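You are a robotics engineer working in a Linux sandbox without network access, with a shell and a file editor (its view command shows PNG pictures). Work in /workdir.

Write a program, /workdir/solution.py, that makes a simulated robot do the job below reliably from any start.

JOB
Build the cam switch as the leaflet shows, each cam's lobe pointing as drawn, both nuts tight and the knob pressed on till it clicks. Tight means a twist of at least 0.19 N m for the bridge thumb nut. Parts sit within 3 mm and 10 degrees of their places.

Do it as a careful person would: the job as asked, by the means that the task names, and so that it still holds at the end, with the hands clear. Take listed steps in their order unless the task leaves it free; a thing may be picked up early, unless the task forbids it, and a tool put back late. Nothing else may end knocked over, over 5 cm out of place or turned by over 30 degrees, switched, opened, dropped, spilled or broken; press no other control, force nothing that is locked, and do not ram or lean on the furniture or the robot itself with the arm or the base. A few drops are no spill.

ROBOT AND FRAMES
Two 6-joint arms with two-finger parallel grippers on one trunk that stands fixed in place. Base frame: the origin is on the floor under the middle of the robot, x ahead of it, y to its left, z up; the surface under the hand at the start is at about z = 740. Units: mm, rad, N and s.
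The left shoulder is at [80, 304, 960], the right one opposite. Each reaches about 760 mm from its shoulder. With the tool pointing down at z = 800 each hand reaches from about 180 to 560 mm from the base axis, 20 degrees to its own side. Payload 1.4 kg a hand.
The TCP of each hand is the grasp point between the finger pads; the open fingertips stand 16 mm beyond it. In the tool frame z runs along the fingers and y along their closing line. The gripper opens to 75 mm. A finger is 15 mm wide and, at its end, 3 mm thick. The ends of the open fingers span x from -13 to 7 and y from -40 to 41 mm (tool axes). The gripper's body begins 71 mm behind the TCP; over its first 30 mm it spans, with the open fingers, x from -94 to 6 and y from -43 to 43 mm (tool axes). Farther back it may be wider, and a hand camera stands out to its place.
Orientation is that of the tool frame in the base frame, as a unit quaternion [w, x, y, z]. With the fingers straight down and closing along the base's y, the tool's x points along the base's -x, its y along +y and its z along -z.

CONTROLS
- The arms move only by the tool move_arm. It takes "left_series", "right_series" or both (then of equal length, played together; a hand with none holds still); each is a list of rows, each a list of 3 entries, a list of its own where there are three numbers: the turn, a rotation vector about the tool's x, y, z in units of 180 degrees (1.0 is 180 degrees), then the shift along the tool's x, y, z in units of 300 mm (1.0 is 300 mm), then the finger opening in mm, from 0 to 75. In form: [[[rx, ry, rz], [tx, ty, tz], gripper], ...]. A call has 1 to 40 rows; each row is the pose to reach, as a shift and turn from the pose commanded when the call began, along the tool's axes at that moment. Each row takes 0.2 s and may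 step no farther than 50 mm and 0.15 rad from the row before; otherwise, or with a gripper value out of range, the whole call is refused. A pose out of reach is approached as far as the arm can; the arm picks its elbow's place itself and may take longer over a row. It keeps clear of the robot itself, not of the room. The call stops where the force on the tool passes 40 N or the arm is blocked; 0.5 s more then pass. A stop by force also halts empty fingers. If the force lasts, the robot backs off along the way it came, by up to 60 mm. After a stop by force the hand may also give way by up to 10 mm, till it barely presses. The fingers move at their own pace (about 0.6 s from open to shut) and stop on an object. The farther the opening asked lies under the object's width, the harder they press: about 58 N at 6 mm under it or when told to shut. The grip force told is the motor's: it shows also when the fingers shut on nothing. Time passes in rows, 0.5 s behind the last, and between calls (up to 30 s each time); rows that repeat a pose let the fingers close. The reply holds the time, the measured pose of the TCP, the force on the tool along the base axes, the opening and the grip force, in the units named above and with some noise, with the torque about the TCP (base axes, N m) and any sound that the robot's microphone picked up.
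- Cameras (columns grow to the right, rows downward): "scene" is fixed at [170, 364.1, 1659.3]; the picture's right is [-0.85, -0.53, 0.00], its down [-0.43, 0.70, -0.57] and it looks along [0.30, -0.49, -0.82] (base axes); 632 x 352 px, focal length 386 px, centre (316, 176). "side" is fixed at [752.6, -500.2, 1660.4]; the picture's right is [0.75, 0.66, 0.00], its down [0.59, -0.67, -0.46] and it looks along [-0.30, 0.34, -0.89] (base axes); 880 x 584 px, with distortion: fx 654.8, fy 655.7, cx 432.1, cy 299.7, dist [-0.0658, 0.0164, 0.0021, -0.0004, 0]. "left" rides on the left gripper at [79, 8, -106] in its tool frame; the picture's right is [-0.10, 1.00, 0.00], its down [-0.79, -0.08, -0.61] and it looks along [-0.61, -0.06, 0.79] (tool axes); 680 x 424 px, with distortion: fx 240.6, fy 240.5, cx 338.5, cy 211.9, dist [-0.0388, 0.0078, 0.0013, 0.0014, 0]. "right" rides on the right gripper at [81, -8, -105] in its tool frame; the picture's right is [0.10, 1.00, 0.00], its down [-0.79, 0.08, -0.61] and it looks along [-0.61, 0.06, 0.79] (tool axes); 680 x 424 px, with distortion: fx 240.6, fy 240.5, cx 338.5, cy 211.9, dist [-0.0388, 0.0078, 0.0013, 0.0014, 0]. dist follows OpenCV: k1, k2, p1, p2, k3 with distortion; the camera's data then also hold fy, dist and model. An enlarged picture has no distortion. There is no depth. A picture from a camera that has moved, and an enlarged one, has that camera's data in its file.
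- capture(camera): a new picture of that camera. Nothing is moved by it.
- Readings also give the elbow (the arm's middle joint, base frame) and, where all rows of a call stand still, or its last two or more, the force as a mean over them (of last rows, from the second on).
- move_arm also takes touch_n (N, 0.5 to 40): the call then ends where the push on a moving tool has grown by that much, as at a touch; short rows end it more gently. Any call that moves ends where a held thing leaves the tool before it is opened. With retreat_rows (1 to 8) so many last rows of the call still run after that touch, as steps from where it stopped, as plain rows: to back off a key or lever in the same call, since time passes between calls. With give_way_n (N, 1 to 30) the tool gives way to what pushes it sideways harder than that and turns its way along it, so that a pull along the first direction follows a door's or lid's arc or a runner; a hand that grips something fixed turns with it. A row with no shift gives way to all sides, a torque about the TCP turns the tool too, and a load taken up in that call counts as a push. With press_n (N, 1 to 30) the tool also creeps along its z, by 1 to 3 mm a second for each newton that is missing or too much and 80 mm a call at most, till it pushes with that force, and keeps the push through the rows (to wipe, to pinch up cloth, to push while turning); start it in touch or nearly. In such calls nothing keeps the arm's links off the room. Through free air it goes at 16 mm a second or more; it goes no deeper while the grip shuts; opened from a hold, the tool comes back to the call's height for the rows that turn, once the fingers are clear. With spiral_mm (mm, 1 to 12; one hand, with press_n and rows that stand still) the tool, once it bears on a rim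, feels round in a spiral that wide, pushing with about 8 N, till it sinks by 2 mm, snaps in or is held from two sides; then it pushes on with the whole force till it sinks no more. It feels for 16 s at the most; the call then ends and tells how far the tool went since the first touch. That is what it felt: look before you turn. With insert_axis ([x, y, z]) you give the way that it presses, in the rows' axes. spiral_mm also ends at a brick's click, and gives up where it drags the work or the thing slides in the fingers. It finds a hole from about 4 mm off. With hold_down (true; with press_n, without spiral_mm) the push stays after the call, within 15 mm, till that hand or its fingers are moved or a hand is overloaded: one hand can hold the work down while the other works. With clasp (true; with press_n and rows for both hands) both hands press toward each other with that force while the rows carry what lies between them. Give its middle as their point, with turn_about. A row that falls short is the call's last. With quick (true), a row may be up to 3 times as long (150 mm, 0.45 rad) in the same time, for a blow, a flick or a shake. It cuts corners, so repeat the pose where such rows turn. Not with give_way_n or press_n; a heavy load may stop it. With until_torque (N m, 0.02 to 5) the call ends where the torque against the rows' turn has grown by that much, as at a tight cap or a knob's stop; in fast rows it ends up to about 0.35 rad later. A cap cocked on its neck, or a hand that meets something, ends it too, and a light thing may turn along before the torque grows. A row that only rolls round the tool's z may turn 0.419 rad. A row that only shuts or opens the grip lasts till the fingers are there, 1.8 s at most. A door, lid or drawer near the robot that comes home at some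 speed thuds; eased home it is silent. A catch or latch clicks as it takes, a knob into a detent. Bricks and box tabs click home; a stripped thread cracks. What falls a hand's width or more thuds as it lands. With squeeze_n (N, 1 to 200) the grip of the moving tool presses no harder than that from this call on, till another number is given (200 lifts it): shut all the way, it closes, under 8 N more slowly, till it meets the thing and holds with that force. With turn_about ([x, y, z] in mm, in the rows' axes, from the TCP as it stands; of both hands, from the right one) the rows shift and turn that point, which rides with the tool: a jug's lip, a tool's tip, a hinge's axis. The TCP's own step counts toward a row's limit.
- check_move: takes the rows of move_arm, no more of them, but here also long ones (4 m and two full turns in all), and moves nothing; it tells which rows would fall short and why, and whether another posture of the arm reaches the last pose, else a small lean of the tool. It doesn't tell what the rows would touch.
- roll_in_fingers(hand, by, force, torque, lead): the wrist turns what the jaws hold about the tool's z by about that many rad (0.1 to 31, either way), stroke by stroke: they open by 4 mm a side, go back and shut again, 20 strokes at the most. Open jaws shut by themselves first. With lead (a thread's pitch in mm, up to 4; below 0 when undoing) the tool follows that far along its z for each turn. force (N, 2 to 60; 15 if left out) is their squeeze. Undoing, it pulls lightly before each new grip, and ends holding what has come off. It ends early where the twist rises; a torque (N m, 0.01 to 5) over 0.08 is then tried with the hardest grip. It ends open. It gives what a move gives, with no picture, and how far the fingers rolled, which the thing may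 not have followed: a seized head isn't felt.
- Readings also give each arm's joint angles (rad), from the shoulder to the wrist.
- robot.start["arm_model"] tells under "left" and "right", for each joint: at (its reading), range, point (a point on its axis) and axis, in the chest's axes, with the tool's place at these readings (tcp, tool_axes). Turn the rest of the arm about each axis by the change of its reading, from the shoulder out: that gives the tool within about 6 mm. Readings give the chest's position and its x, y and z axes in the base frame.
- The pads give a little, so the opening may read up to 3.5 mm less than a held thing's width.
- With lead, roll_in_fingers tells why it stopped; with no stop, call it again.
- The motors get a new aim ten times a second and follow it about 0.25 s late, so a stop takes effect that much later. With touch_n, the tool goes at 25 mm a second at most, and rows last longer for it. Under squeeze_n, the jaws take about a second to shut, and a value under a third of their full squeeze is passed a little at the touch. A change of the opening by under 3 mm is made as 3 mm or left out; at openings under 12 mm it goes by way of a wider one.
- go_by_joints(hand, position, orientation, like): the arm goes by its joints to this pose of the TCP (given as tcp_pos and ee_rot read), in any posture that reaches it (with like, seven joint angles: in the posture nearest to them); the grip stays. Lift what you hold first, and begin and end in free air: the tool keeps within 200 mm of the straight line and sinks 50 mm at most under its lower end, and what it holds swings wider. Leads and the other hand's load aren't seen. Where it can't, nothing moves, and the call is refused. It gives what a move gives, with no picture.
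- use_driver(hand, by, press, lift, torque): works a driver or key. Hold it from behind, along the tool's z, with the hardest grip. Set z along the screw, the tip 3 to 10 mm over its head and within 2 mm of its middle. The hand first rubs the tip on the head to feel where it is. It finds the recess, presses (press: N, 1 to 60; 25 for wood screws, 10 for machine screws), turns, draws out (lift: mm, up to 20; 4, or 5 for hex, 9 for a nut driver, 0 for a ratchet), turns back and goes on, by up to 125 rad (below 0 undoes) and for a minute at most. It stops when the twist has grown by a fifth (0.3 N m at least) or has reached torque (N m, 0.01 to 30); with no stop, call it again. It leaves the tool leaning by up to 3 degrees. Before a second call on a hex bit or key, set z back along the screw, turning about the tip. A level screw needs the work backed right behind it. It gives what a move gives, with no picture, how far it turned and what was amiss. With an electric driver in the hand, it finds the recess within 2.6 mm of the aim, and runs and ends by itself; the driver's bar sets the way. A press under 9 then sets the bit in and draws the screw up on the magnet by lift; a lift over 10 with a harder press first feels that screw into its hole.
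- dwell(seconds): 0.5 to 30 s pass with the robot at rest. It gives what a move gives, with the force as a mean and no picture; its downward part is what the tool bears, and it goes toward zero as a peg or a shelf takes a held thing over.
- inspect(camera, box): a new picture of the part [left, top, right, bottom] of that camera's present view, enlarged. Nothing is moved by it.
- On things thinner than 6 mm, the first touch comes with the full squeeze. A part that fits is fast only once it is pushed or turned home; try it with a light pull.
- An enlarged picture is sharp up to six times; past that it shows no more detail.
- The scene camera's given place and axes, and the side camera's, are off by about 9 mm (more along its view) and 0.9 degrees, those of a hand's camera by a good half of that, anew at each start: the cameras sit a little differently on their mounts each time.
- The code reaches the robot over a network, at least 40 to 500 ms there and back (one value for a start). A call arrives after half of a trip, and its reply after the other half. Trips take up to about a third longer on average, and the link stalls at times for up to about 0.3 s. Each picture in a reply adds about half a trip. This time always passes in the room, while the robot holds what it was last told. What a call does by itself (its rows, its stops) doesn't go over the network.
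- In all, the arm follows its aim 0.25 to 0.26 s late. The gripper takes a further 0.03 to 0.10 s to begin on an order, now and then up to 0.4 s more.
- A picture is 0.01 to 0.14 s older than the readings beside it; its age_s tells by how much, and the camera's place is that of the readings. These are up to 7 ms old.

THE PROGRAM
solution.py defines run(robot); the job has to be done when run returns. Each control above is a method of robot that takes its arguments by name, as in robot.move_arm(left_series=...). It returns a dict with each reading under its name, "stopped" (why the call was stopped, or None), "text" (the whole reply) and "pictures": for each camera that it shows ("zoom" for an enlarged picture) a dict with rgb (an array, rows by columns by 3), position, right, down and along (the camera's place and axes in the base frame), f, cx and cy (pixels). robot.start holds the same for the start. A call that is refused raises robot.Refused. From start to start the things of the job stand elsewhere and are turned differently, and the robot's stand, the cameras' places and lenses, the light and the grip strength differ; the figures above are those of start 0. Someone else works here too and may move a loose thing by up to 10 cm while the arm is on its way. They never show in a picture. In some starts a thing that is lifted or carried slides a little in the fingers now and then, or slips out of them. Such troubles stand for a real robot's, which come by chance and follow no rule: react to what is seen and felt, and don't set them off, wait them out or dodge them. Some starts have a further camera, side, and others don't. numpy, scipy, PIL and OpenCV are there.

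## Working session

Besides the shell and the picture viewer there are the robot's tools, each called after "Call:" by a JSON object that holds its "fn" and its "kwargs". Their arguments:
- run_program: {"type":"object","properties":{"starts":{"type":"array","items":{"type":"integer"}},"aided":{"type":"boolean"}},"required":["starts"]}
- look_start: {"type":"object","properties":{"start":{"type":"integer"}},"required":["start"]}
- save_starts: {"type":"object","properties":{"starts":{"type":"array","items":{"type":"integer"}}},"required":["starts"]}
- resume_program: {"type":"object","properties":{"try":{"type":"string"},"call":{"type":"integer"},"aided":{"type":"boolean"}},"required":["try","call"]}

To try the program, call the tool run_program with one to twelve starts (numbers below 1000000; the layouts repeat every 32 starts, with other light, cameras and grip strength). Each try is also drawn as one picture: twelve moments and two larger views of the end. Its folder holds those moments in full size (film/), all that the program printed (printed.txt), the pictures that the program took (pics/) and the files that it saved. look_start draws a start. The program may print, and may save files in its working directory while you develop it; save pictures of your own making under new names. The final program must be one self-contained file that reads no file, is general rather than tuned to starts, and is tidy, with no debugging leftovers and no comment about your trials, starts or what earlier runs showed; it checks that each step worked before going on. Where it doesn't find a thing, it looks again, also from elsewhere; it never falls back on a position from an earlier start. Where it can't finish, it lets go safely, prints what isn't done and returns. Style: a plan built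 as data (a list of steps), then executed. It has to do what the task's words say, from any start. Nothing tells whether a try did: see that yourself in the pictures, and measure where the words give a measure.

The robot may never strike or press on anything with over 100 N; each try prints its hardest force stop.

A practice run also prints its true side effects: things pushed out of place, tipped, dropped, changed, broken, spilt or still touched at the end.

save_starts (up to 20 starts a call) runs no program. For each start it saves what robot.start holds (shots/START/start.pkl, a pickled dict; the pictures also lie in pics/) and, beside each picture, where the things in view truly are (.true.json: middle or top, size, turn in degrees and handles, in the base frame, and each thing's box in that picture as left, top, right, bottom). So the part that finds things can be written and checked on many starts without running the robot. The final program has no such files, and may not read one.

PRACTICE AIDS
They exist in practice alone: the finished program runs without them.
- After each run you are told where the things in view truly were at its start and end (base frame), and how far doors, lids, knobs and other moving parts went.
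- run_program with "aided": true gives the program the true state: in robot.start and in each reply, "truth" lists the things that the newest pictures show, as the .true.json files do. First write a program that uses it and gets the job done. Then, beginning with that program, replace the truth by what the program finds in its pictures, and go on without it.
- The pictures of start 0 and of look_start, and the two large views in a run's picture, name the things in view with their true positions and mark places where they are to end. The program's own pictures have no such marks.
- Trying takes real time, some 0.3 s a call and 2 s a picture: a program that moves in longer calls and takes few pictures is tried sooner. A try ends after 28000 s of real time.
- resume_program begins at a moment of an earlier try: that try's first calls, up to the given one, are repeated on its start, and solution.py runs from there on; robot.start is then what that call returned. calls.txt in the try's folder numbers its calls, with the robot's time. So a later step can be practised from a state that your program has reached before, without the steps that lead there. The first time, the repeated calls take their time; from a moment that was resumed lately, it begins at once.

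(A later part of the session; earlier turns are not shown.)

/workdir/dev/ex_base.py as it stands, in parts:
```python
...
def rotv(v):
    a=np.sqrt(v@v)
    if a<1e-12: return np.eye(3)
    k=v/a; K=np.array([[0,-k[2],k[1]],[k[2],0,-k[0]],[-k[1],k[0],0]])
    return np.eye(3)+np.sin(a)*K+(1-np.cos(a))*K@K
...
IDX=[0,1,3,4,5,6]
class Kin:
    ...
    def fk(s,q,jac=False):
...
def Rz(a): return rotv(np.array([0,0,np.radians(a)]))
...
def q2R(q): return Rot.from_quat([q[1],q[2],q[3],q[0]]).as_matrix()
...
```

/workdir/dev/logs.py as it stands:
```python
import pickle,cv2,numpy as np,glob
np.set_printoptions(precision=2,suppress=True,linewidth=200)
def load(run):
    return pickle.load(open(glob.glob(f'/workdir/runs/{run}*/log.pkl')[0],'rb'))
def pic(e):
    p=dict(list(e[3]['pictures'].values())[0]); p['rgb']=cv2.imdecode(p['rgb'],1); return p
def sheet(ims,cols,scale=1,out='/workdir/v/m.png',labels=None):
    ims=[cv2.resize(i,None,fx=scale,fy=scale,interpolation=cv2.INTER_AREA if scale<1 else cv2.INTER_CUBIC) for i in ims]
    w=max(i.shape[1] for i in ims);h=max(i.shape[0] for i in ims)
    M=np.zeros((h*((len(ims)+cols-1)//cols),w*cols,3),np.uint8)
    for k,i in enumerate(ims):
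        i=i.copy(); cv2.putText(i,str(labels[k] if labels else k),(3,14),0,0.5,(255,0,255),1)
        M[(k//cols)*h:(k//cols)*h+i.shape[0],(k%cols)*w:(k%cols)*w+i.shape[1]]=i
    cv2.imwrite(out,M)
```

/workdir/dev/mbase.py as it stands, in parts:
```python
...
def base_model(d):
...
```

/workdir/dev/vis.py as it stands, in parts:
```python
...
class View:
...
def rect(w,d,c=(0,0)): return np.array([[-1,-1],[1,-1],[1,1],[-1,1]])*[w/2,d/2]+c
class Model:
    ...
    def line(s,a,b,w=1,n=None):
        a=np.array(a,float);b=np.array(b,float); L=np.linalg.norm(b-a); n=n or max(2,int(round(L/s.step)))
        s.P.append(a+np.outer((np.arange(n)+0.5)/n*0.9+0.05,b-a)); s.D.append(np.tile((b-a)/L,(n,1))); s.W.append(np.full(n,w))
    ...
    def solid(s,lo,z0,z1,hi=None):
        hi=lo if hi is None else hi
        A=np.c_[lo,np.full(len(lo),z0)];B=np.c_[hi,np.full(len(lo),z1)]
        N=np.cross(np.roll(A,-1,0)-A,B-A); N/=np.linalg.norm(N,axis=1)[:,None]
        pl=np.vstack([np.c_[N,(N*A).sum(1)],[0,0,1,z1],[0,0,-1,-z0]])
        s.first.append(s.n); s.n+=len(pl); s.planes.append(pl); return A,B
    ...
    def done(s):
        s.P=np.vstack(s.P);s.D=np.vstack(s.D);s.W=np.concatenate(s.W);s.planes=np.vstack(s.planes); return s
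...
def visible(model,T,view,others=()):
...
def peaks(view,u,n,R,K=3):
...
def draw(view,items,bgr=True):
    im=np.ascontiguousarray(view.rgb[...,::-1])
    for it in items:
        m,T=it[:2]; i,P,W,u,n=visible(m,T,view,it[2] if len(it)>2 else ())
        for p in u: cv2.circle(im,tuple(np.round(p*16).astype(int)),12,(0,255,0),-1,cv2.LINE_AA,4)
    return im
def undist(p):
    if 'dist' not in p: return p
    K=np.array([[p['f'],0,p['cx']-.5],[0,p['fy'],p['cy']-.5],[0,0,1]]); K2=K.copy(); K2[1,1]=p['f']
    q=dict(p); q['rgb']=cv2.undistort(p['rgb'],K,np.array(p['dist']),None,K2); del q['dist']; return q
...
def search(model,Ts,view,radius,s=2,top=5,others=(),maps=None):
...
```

Call:
{"fn": "run_program", "kwargs": {"starts": [3,4,17], "aided": true}}

```text
start 3: the program ran to its end; ended at 170 s after 142 calls; force stops 1, the hardest at 40 N; side effects: none; picture: runs/013_start3/film.png
truly, at the start (base frame, mm): cam switch base middle [542.0, 85.0, 789.0], turned -77.0 degrees; fibre barrier middle [550.0, 383.0, 757.0], turned -90.0 degrees; lever switch middle [623.0, 393.0, 753.0], turned 128.0 degrees; red cam middle [438.0, -101.0, 756.0], turned 148.0 degrees; fibre barrier middle [550.0, 331.0, 757.0], turned -90.0 degrees; lever switch middle [480.0, 332.0, 753.0], turned -90.0 degrees; yellow cam middle [543.0, -239.0, 753.0], turned -64.0 degrees; fibre barrier middle [550.0, 279.0, 757.0], turned -90.0 degrees; lever switch middle [627.0, 262.0, 753.0], turned 12.0 degrees; blue cam middle [478.0, -262.0, 748.0], turned -86.0 degrees; fibre barrier middle [550.0, 227.0, 757.0], turned -90.0 degrees; lever switch middle [429.0, 343.0, 751.0], turned 139.0 degrees; white cam middle [541.0, -73.0, 756.0], turned 0.0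 degrees; switch bridge middle [625.0, -146.0, 752.0], turned 95.0 degrees; bridge thumb nut middle [601.0, 445.0, 747.0], turned 1.0 degrees; bridge thumb nut middle [644.0, 199.0, 749.0], turned 89.0 degrees
truly, at the end (base frame, mm): cam switch base middle [542.0, 85.0, 789.0], turned -77.0 degrees; fibre barrier middle [550.0, 383.0, 757.0], turned -90.0 degrees; lever switch middle [623.0, 393.0, 753.0], turned 128.0 degrees; red cam middle [438.0, -101.0, 756.0], turned 148.0 degrees; fibre barrier middle [550.0, 331.0, 757.0], turned -90.0 degrees; lever switch middle [480.0, 332.0, 753.0], turned -90.0 degrees; yellow cam middle [543.0, -239.0, 753.0], turned -64.0 degrees; fibre barrier middle [550.0, 279.0, 757.0], turned -90.0 degrees; lever switch middle [627.0, 262.0, 753.0], turned 12.0 degrees; blue cam middle [478.0, -262.0, 748.0], turned -86.0 degrees; fibre barrier middle [550.0, 227.0, 757.0], turned -90.0 degrees; lever switch middle [429.0, 343.0, 751.0], turned 139.0 degrees; white cam middle [541.0, -73.0, 756.0], turned 0.0 degrees; switch bridge middle [625.0, -146.0, 752.0], turned 95.0 degrees; bridge thumb nut middle [601.0, 445.0, 747.0], turned 1.0 degrees; bridge thumb nut middle [644.0, 199.0, 749.0], turned 89.0 degrees
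real 261.1088547706604 166

start 4: the program ran to its end; ended at 117 s after 142 calls; force stops 0; side effects: none; picture: runs/013_start4/film.png
truly, at the start (base frame, mm): cam switch base middle [531.0, -4.0, 789.0], turned -83.0 degrees; fibre barrier middle [550.0, 283.0, 757.0], turned -90.0 degrees; lever switch middle [570.0, 330.0, 745.0], turned -40.0 degrees; red cam middle [532.0, -197.0, 756.0], turned -94.0 degrees; fibre barrier middle [550.0, 231.0, 757.0], turned -90.0 degrees; lever switch middle [504.0, 343.0, 745.0], turned -161.0 degrees; yellow cam middle [443.0, -286.0, 756.0], turned -80.0 degrees; fibre barrier middle [550.0, 179.0, 757.0], turned -90.0 degrees; lever switch middle [424.0, 287.0, 747.0], turned -180.0 degrees; blue cam middle [612.0, -254.0, 756.0], turned 153.0 degrees; fibre barrier middle [550.0, 127.0, 757.0], turned -90.0 degrees; lever switch middle [598.0, 129.0, 753.0], turned -56.0 degrees; white cam middle [584.0, -195.0, 756.0], turned -66.0 degrees; switch bridge middle [481.0, -364.0, 744.0], turned -8.0 degrees; bridge thumb nut middle [480.0, 242.0, 755.0], turned 92.0 degrees; bridge thumb nut middle [422.0, 231.0, 752.0], turned -96.0 degrees
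truly, at the end (base frame, mm): cam switch base middle [531.0, -4.0, 789.0], turned -83.0 degrees; fibre barrier middle [550.0, 283.0, 757.0], turned -90.0 degrees; lever switch middle [570.0, 330.0, 745.0], turned -40.0 degrees; red cam middle [532.0, -197.0, 756.0], turned -94.0 degrees; fibre barrier middle [550.0, 231.0, 757.0], turned -90.0 degrees; lever switch middle [504.0, 343.0, 745.0], turned -161.0 degrees; yellow cam middle [443.0, -286.0, 756.0], turned -80.0 degrees; fibre barrier middle [550.0, 179.0, 757.0], turned -90.0 degrees; lever switch middle [424.0, 287.0, 747.0], turned -180.0 degrees; blue cam middle [612.0, -254.0, 756.0], turned 153.0 degrees; fibre barrier middle [550.0, 127.0, 757.0], turned -90.0 degrees; lever switch middle [598.0, 129.0, 753.0], turned -56.0 degrees; white cam middle [584.0, -195.0, 756.0], turned -66.0 degrees; switch bridge middle [481.0, -364.0, 744.0], turned -8.0 degrees; bridge thumb nut middle [480.0, 242.0, 755.0], turned 92.0 degrees; bridge thumb nut middle [422.0, 231.0, 752.0], turned -96.0 degrees
real 199.79024004936218 166

start 17: the program ran to its end; ended at 114 s after 142 calls; force stops 0; side effects: none; picture: runs/013_start17/film.png
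truly, at the start (base frame, mm): cam switch base middle [525.0, 39.0, 789.0], turned -113.0 degrees; fibre barrier middle [550.0, 333.0, 757.0], turned -90.0 degrees; lever switch middle [654.0, 280.0, 745.0], turned 7.0 degrees; red cam middle [429.0, -168.0, 754.0], turned 156.0 degrees; fibre barrier middle [550.0, 281.0, 757.0], turned -90.0 degrees; lever switch middle [584.0, 386.0, 745.0], turned -93.0 degrees; yellow cam middle [435.0, -225.0, 756.0], turned -162.0 degrees; fibre barrier middle [550.0, 229.0, 757.0], turned -90.0 degrees; lever switch middle [429.0, 259.0, 750.0], turned -14.0 degrees; blue cam middle [492.0, -276.0, 756.0], turned -94.0 degrees; fibre barrier middle [550.0, 177.0, 757.0], turned -90.0 degrees; lever switch middle [480.0, 178.0, 753.0], turned -90.0 degrees; white cam middle [635.0, -97.0, 756.0], turned 96.0 degrees; switch bridge middle [640.0, -204.0, 751.0], turned 104.0 degrees; bridge thumb nut middle [437.0, 352.0, 755.0], turned -115.0 degrees; bridge thumb nut middle [628.0, 193.0, 755.0], turned -61.0 degrees
truly, at the end (base frame, mm): cam switch base middle [525.0, 39.0, 789.0], turned -113.0 degrees; fibre barrier middle [550.0, 333.0, 757.0], turned -90.0 degrees; lever switch middle [654.0, 280.0, 745.0], turned 7.0 degrees; red cam middle [429.0, -168.0, 754.0], turned 156.0 degrees; fibre barrier middle [550.0, 281.0, 757.0], turned -90.0 degrees; lever switch middle [584.0, 386.0, 745.0], turned -93.0 degrees; yellow cam middle [435.0, -225.0, 756.0], turned -162.0 degrees; fibre barrier middle [550.0, 229.0, 757.0], turned -90.0 degrees; lever switch middle [429.0, 259.0, 750.0], turned -14.0 degrees; blue cam middle [492.0, -276.0, 756.0], turned -94.0 degrees; fibre barrier middle [550.0, 177.0,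 757.0], turned -90.0 degrees; lever switch middle [480.0, 178.0, 753.0], turned -90.0 degrees; white cam middle [635.0, -97.0, 756.0], turned 96.0 degrees; switch bridge middle [640.0, -204.0, 751.0], turned 104.0 degrees; bridge thumb nut middle [437.0, 352.0, 755.0], turned -115.0 degrees; bridge thumb nut middle [628.0, 193.0, 755.0], turned -61.0 degrees
real 200.853107213974 166
```

```bash
cd /workdir; python3 - <<'E'
import sys; sys.path.insert(0,'dev')
from logs import *
st,log=load('013_start3')
for i,e in enumerate(log):
    if e[3].get('stopped') or 'reach' in e[3].get('text',''): print(i,e[0],e[1],e[3]['stopped'],e[3]['text'][:300])
st,log=load('013_start4')
ims=[pic(e)['rgb'][...,::-1] for e in log if e[0]=='side' and e[1]=='inspect']
ims=[np.clip(255*(i/255.)**0.6,0,255).astype(np.uint8) for i in ims]
sheet(ims,2,1)
E
```

```text
154 views go_by_joints stopped (right hand): the force on the tool passed its limit at 40 N (the readings are from after the stop); the commanded pose is now the measured one clock: 148.0
left_tcp_pos: [329.9, 297.8, 946.4]
left_ee_rot: [-0.002, 0.005, 1.0, -0.006]
left_force: [0.7, 0.5, 0.5]
left_ft_torque: [0.0, 0.01, 0.02]
left_gripper_width: 74.3
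left_grasp_force: 0.0
left_joint angles: [0.002, 0.171, 0.0, 1.773, 1.201, 1.559, -0.009]
left_elbow: [125.1, 299.9, 1220.
```

View /workdir/v/m.png

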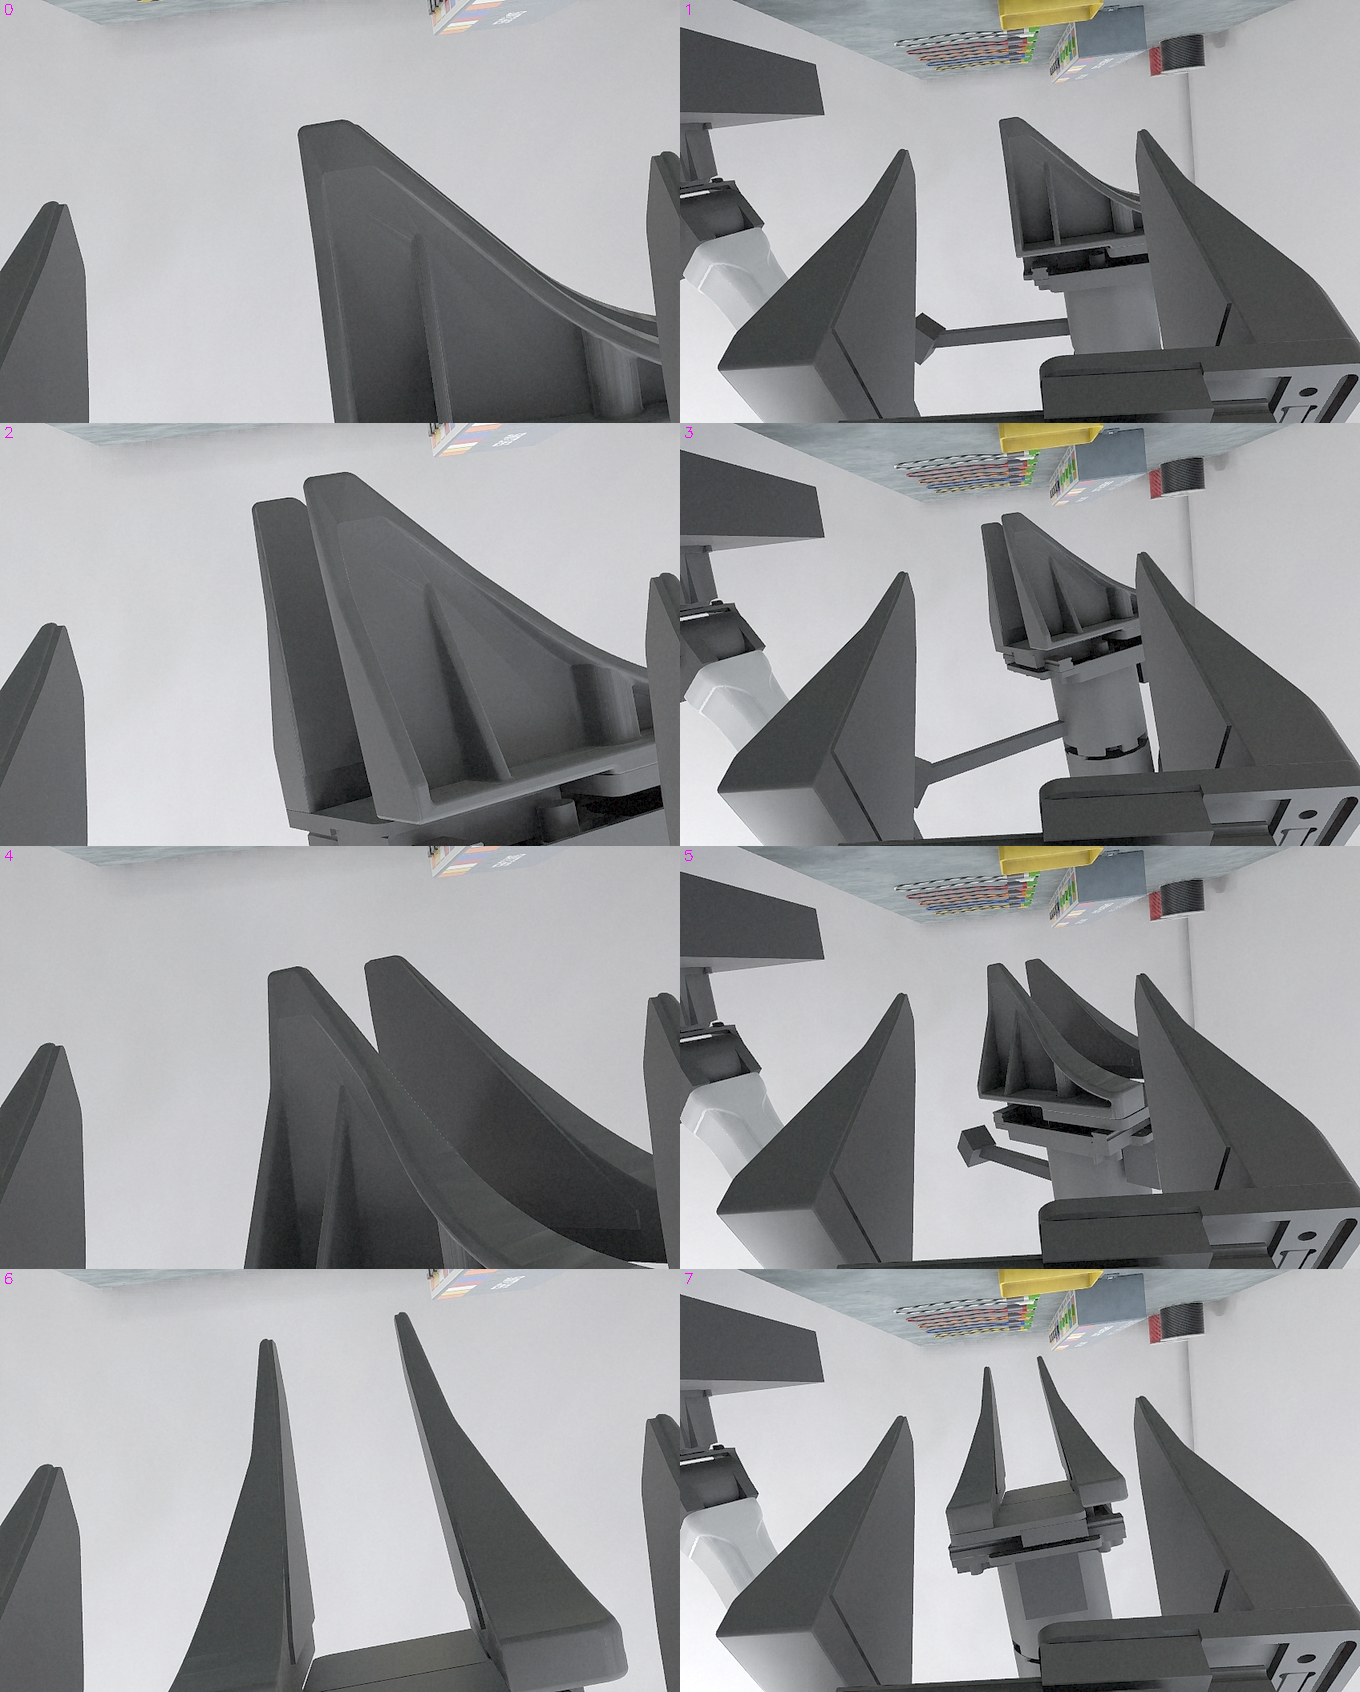

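```bash
cd /workdir; cat > dev/b4.py <<'E'
import sys,time; sys.path.insert(0,'dev')
from logs import *; from kin import *; from vis import *; from ex_base import q2R
from scipy.optimize import least_squares
G={}
for run in ('012_start3','012_start4','012_start14','013_start3','013_start4','013_start17'):
    st,L=load(run)
    for e in L:
        if e[1]=='move_arm': last=e[3]
        if e[0]=='finger' and e[1]=='inspect':
            s=e[2]['camera']; v=View(pic(e)); Tt=T_(q2R(last[s+'_ee_rot']),last[s+'_tcp_pos']); v.T=inv(Tt)@v.T; v.w_=last[s+'_gripper_width']; G.setdefault((run.split('_')[1],s),[]).append(v)
D=dict(t0=2.6,t1=6.5,z1=-10,t2=16,x1=7,x2=7,xb=-5,fx=-25,fy=0.,cz=15.,cx=7,gap=0.,tz=16)
def fingers(d,w):
    g=type('g',(),d); m=Model(); m.solid(rect(1,1),500,501)
    for s in(-1,1):
        y=lambda t:s*(w/2+t)
        m.line((g.cx,y(g.t0),g.cz-1.5),(g.x1,y(g.t1),g.z1+2),1,12); m.line((g.x1,y(g.t1),g.z1),(g.x2,y(g.t2),-35),1 ,12)
        m.line((6.4,y(0.5),15.4),(6.4,y(2),15.4),2,3)
        m.line((3,y(g.gap),g.tz),(g.xb+2,y(g.gap),g.tz),1 if w>45 else 0,6); m.line((g.xb-2,y(g.gap),14),(g.fx,y(g.fy),-5),1 if w>45 else 0,12)
    return m.done()
def pts(m,T,v):
    return v.pix(app(inv(v.T)@T,m.P))
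keys=list(G); X={k:np.zeros(6) for k in keys}; free=['t0','t1','z1','t2','xb','fx','fy','gap','tz','x2']
Tof=lambda x:T_(rotv(x[3:]/57.3),x[:3])
for k in keys:
    v=G[k][0]; m=fingers(D,v.w_); c=search(m,[T_(None,np.array([-.55,0,.83])*a) for a in (-9,-6,-3,0,3,6,9)],v,30,1,1)[0][1]; X[k][:3]=app(c,[5,0,10])-[5,0,10]
for it,R in enumerate((10,8,6,4,3,3)):
    obs=[]
    for k in keys:
        for v in G[k]:
            m=fingers(D,v.w_); i,P,W,u,n=visible(m,Tof(X[k]),v); pos,S=peaks(v,u,n,R,1); ok=S[:,0]>2; obs.append((k,v,i[ok],n[ok],((u*n).sum(1)+pos[:,0])[ok],W[ok]))
    def res(x):
        d={**D,**dict(zip(free,x))}; xs=dict(zip(keys,x[len(free):].reshape(-1,6))); r=[]; M={}
        for k,v,i,n,tg,W in obs:
            w=round(v.w_,1)
            if w not in M: M[w]=fingers(d,w)
            e=(pts(M[w],Tof(xs[k]),v)[i]*n).sum(1)-tg; r.append(np.sign(e)*np.sqrt(W*np.log1p((e/(R/4))**2))*R/4)
        for a in xs.values(): r.append(np.r_[a[:3]/5,a[3:]/0.4])
        return np.concatenate(r)
    s=least_squares(res,np.r_[[D[f] for f in free],np.concatenate([X[k] for k in keys])],max_nfev=8)
    D.update(zip(free,s.x)); X=dict(zip(keys,s.x[len(free):].reshape(-1,6))); print(np.sqrt((s.fun**2).mean()),{k:round(float(v),2) for k,v in D.items()})
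for k in keys: print(k,G[k][0].T[:3,3],X[k])
pickle.dump((D,X),open('dev/fing.pkl','wb'))
sheet([draw(v,[(fingers(D,v.w_),Tof(X[k]))]) for k in keys[-2:] for v in G[k]][:6],2)
E
time python3 dev/b4.py
```

```text
1.4572076510229721 {'t0': 2.0, 't1': 5.92, 'z1': -10.9, 't2': 14.46, 'x1': 7.0, 'x2': 9.23, 'xb': -7.19, 'fx': -25.88, 'fy': 0.09, 'cz': 15.0, 'cx': 7.0, 'gap': -0.21, 'tz': 17.15}
1.3261991947085559 {'t0': 1.96, 't1': 5.84, 'z1': -10.88, 't2': 13.89, 'x1': 7.0, 'x2': 9.99, 'xb': -7.74, 'fx': -26.01, 'fy': 0.14, 'cz': 15.0, 'cx': 7.0, 'gap': -0.11, 'tz': 17.49}
1.165713348812595 {'t0': 1.93, 't1': 5.8, 'z1': -10.82, 't2': 14.01, 'x1': 7.0, 'x2': 9.81, 'xb': -7.65, 'fx': -25.79, 'fy': 0.13, 'cz': 15.0, 'cx': 7.0, 'gap': -0.14, 'tz': 17.42}
0.9133896587212034 {'t0': 1.91, 't1': 5.77, 'z1': -10.83, 't2': 14.04, 'x1': 7.0, 'x2': 9.84, 'xb': -7.45, 'fx': -25.48, 'fy': 0.07, 'cz': 15.0, 'cx': 7.0, 'gap': -0.17, 'tz': 17.32}
0.7482883682698738 {'t0': 1.89, 't1': 5.77, 'z1': -10.87, 't2': 14.07, 'x1': 7.0, 'x2': 9.83, 'xb': -7.24, 'fx': -25.23, 'fy': 0.02, 'cz': 15.0, 'cx': 7.0, 'gap': -0.2, 'tz': 17.19}
0.7429838360601454 {'t0': 1.89, 't1': 5.76, 'z1': -10.88, 't2': 14.06, 'x1': 7.0, 'x2': 9.83, 'xb': -7.17, 'fx': -25.19, 'fy': 0.01, 'cz': 15.0, 'cx': 7.0, 'gap': -0.2, 'tz': 17.16}
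('start3', 'right') [  78.77   -7.95 -107.78] [ 4.59 -1.26 -8.21 -0.06 -0.4  -0.02]
('start3', 'left') [  78.75    8.65 -107.12] [-1.37 -0.39 -2.21  0.88 -0.1   0.56]
('start4', 'right') [  80.27   -6.99 -107.23] [-1.6   2.1   0.8  -0.51 -0.23 -0.17]
('start4', 'left') [  80.61    6.8  -107.43] [-4.48  1.13  5.11  0.44 -0.21  0.36]
('start14', 'right') [  79.61   -8.72 -106.83] [-0.27 -1.09 -6.28 -0.16 -0.5  -0.26]
('start14', 'left') [  78.65    8.04 -107.48] [-0.77 -2.97 -3.44  0.09  0.25  0.18]
('start17', 'right') [  79.05   -7.86 -106.98] [ 5.27 -1.29 -6.09 -0.72  0.59 -0.51]
('start17', 'left') [  79.59    8.77 -106.86] [ 10.14   5.28 -11.41   0.49  -0.31  -0.81]
real	0m20.383s
user	0m22.758s
sys	0m0.603s
```

View /workdir/v/m.png

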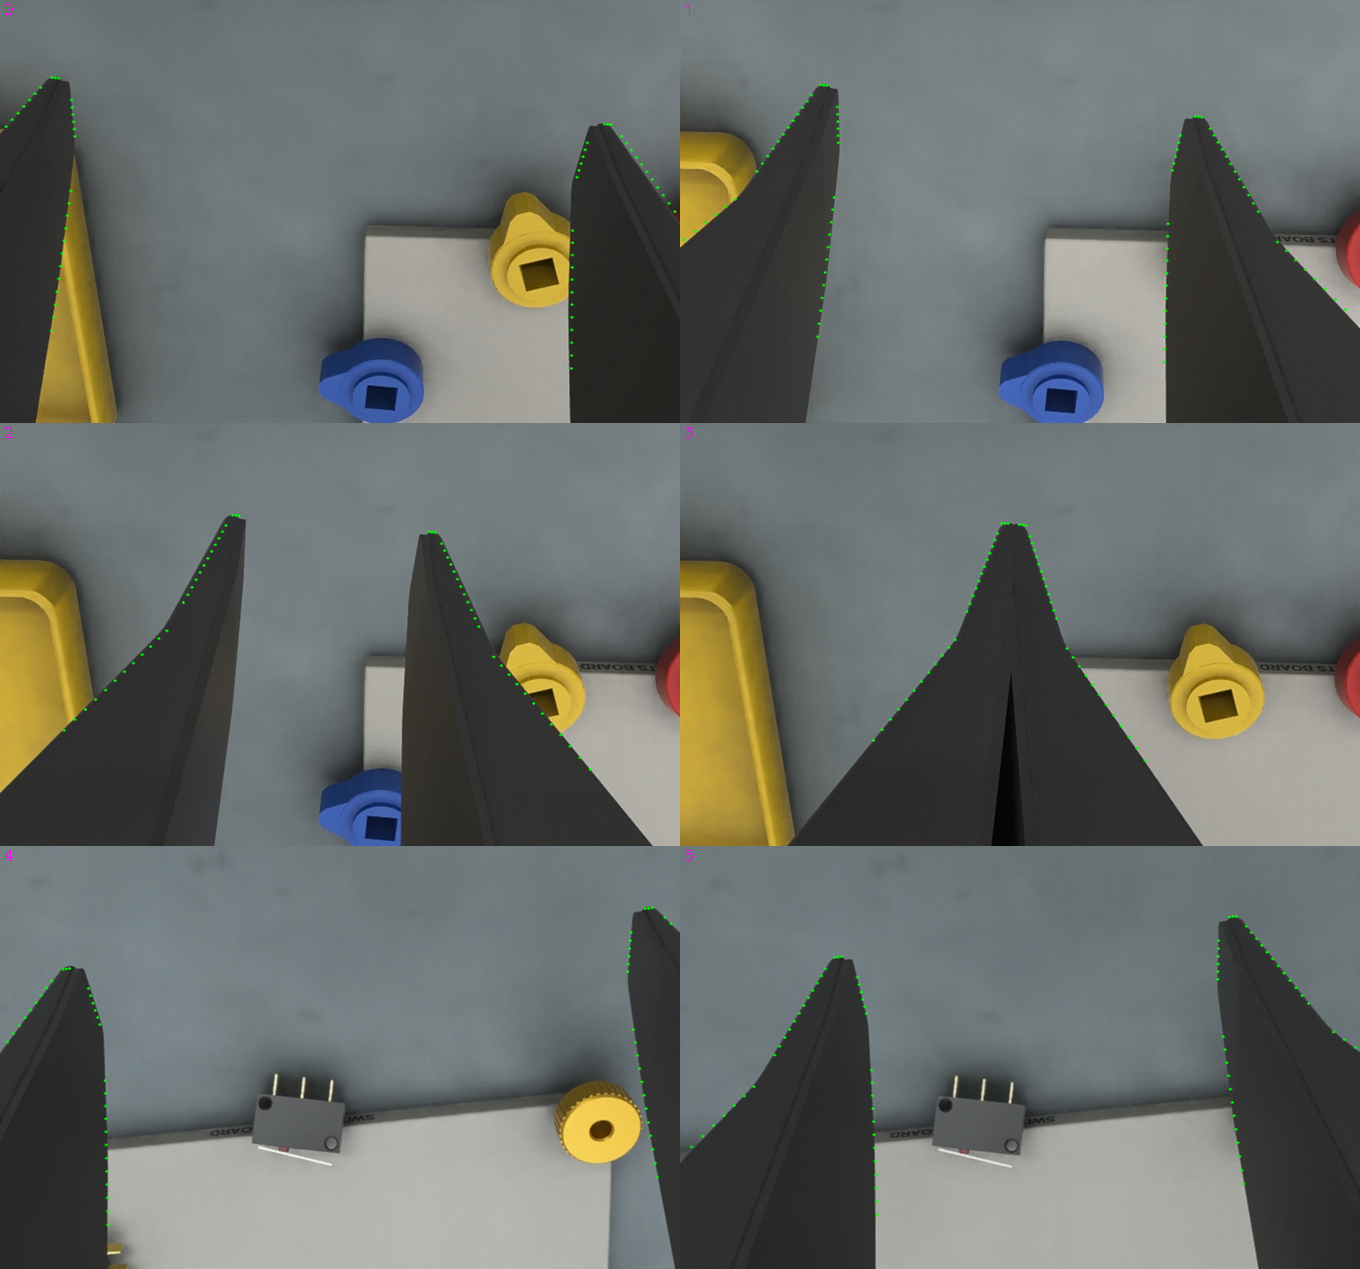

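```bash
cd /workdir; python3 - <<'E'
s=open('dev/b4.py').read()
s=s.replace("v.w_=last[s+'_gripper_width'];","v.w_=v.w0=last[s+'_gripper_width'];")
s=s.replace("""        d={**D,**dict(zip(free,x))}; xs=dict(zip(keys,x[len(free):].reshape(-1,6))); r=[]; M={}
        for k,v,i,n,tg,W in obs:
            w=round(v.w_,1)
            if w not in M: M[w]=fingers(d,w)
            e=(pts(M[w],Tof(xs[k]),v)[i]*n).sum(1)-tg;""","""        ws=x[-len(obs):]; x=x[:-len(obs)]
        d={**D,**dict(zip(free,x))}; xs=dict(zip(keys,x[len(free):].reshape(-1,6))); r=[]; m=fingers(d,50); P0=m.P.copy()
        for (k,v,i,n,tg,W),w in zip(obs,ws):
            m.P=P0+np.outer(np.sign(P0[:,1]),[0,(w-50)/2,0]); r.append([(w-v.w0)*(10 if v.w0<1 else 2 if v.w0>70 else 0.1)])
            e=(pts(m,Tof(xs[k]),v)[i]*n).sum(1)-tg;""")
s=s.replace("np.concatenate([X[k] for k in keys])],max_nfev=8)","np.concatenate([X[k] for k in keys]),[o[1].w_ for o in obs]],max_nfev=8)\n    for o,w in zip(obs,s.x[-len(obs):]): o[1].w_=w\n    s.x=s.x[:-len(obs)]")
s=s.replace("print(k,G[k][0].T[:3,3],X[k])","print(k,X[k],[(v.w0,round(float(v.w_-v.w0),2)) for v in G[k]])")
s=s.replace("(10,8,6,4,3,3)","(10,8,6,4,3,2,2)")
open('dev/b4.py','w').write(s)
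E
time python3 dev/b4.py | tail -9
```

```text
0.3930058593377247 {'t0': 1.85, 't1': 5.76, 'z1': -10.78, 't2': 15.64, 'x1': 7.0, 'x2': 7.28, 'xb': -2.53, 'fx': -21.68, 'fy': -0.82, 'cz': 15.0, 'cx': 7.0, 'gap': -1.01, 'tz': 14.44}
('start3', 'right') [ 4.49 -1.22 -8.07  0.26 -0.14  0.13] [(75.0, 0.41), (0.0, 0.16), (75.0, -0.0), (49.9, 1.22), (25.1, 1.65), (0.0, 0.13)]
('start3', 'left') [-1.25 -0.38 -2.37  0.54 -0.2   0.41] [(75.0, -0.14), (0.0, -0.09), (75.0, -0.14), (49.9, 0.65), (25.1, 1.35), (0.0, -0.06)]
('start4', 'right') [-1.83  2.06  1.11 -0.12 -0.13  0.17] [(75.1, -0.36), (0.0, 0.06), (75.1, 0.06), (50.0, 0.83), (25.0, 1.44), (0.0, -0.0)]
('start4', 'left') [-3.82  1.31  4.03  0.44 -0.17  0.38] [(75.1, 0.8), (0.0, -0.03), (75.1, -0.67), (50.0, 0.25), (25.0, 1.2), (0.0, -0.03)]
('start14', 'right') [-0.47 -1.08 -5.91  0.15 -0.42 -0.15] [(75.0, 0.22), (0.0, -0.03)]
('start14', 'left') [-0.68 -2.92 -3.54 -0.39  0.08  0.02] [(75.0, -0.06), (0.0, -0.12)]
('start17', 'right') [ 4.7  -1.36 -5.14 -0.26  0.73 -0.15] [(75.0, 0.1), (50.0, 1.23), (25.0, 1.39), (0.0, -0.03)]
('start17', 'left') [  9.48   5.23 -10.3    0.25  -0.26  -0.85] [(75.0, 0.53), (50.0, 0.83), (25.0, 1.49), (0.0, 0.02)]
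real	0m23.221s
user	0m25.839s
sys	0m0.436s
```

```bash
cd /workdir; sed -i 's/(10 if v.w0<1 else 2 if v.w0>70 else 0.1)/(0.01 if v.w0<1 else 2)/; s/v.w_=v.w0=last\[s+._gripper_width.\];/v.w0=last[s+"_gripper_width"]; v.w_=v.w0 or -2.1;/; s/t0=2.6,t1=6.5,z1=-10,t2=16/t0=2.9,t1=6.8,z1=-10,t2=17/' dev/b4.py; python3 dev/b4.py | tail -9
```

```text
0.3900341020542374 {'t0': 3.04, 't1': 7.08, 'z1': -11.44, 't2': 16.58, 'x1': 7.0, 'x2': 7.42, 'xb': -2.95, 'fx': -22.02, 'fy': 0.26, 'cz': 15.0, 'cx': 7.0, 'gap': 0.1, 'tz': 14.56}
('start3', 'right') [ 2.58 -1.02 -5.02  0.28 -0.05  0.15] [(75.0, 0.25), (0.0, -1.74), (75.0, -0.15), (49.9, 0.41), (25.1, 0.2), (0.0, -2.03)]
('start3', 'left') [-3.43 -0.65  1.1   0.55 -0.19  0.4 ] [(75.0, -0.18), (0.0, -2.41), (75.0, -0.17), (49.9, -0.11), (25.1, -0.18), (0.0, -2.35)]
('start4', 'right') [-4.12  2.35  4.82 -0.11 -0.01  0.16] [(75.1, -0.32), (0.0, -2.18), (75.1, 0.11), (50.0, 0.12), (25.0, -0.0), (0.0, -2.26)]
('start4', 'left') [-6.27  1.13  7.95  0.47 -0.09  0.4 ] [(75.1, 0.9), (0.0, -2.88), (75.1, -0.57), (50.0, -0.42), (25.0, -0.25), (0.0, -2.29)]
('start14', 'right') [-2.6  -0.86 -2.62  0.14 -0.42 -0.14] [(75.0, 0.15), (0.0, -2.32)]
('start14', 'left') [-2.57 -3.21 -0.62 -0.35 -0.25 -0.01] [(75.0, -0.36), (0.0, -2.47)]
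('start17', 'right') [ 2.86 -1.17 -2.01 -0.28  0.74 -0.11] [(75.0, -0.08), (50.0, 0.37), (25.0, -0.16), (0.0, -2.31)]
('start17', 'left') [ 7.68  5.13 -7.31  0.26 -0.27 -0.81] [(75.0, 0.41), (50.0, 0.03), (25.0, 0.0), (0.0, -2.2)]
```

```bash
cd /workdir; cat > dev/b5.py <<'E'
import sys,time; sys.path.insert(0,'dev')
from logs import *; from kin import *; from mbase import *; from ex_base import q2R
m=base_model(BP); out={}
for run in ('013_start4','013_start3','013_start17'):
    st,L=load(run); D=[]
    b=[t for e in L if e[1]=='capture' for t in e[3]['truth'] if t['name'].endswith('base')][0]; T0=T_(Rz(b['yaw']),[*b['centre'][:2],740]); print(run)
    for k,e in enumerate(L):
        if e[1]=='move_arm': last=e[3]
        if e[1]=='note': note=e[2]
        if e[1]=='capture' and e[0]=='views':
            side=e[2]['camera']; v=View(undist(pic(e))); K=Kin(st,side); q=np.array(last[side+'_joint angles'])[IDX]; p,Rr=K.fk(q)
            rng=np.random.default_rng(0)
            for N in (30,300):
                H=[]
                for _ in range(N):
                    dq=rng.normal(0,1,6)*[1,2,2,4,2,3]; p2,R2=K.fk(q+np.radians(dq)); E=T_(R2,p+rng.normal(0,N/20+4,3))@inv(T_(Rr,p)); H.append(inv(E)@T0)
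                C=search(m,H,v,50,1,5)
                R=[fit(m,T,[v],(8,5,3)) for s,T in C]; R.sort(key=lambda r:-r[1]*min(r[2],200)); T,s,n=R[0]
                T,s,n=fit(m,T,[View(pic(L[k+1]))],(6,4,2))
                if s>0.65: break
            Tt=T_(q2R(last[side+'_ee_rot']),last[side+'_tcp_pos'])
            if s>0.6: D.append((side,q,v.T,T,s,n,k,Tt,note))
    out[run]=(st,T0,D); print(len(D))
pickle.dump(out,open('dev/cal13.pkl','wb'))
E
time python3 dev/b5.py
```

```text
013_start4
23
013_start3
23
013_start17
24
real	0m50.486s
user	0m49.766s
sys	0m0.805s
```

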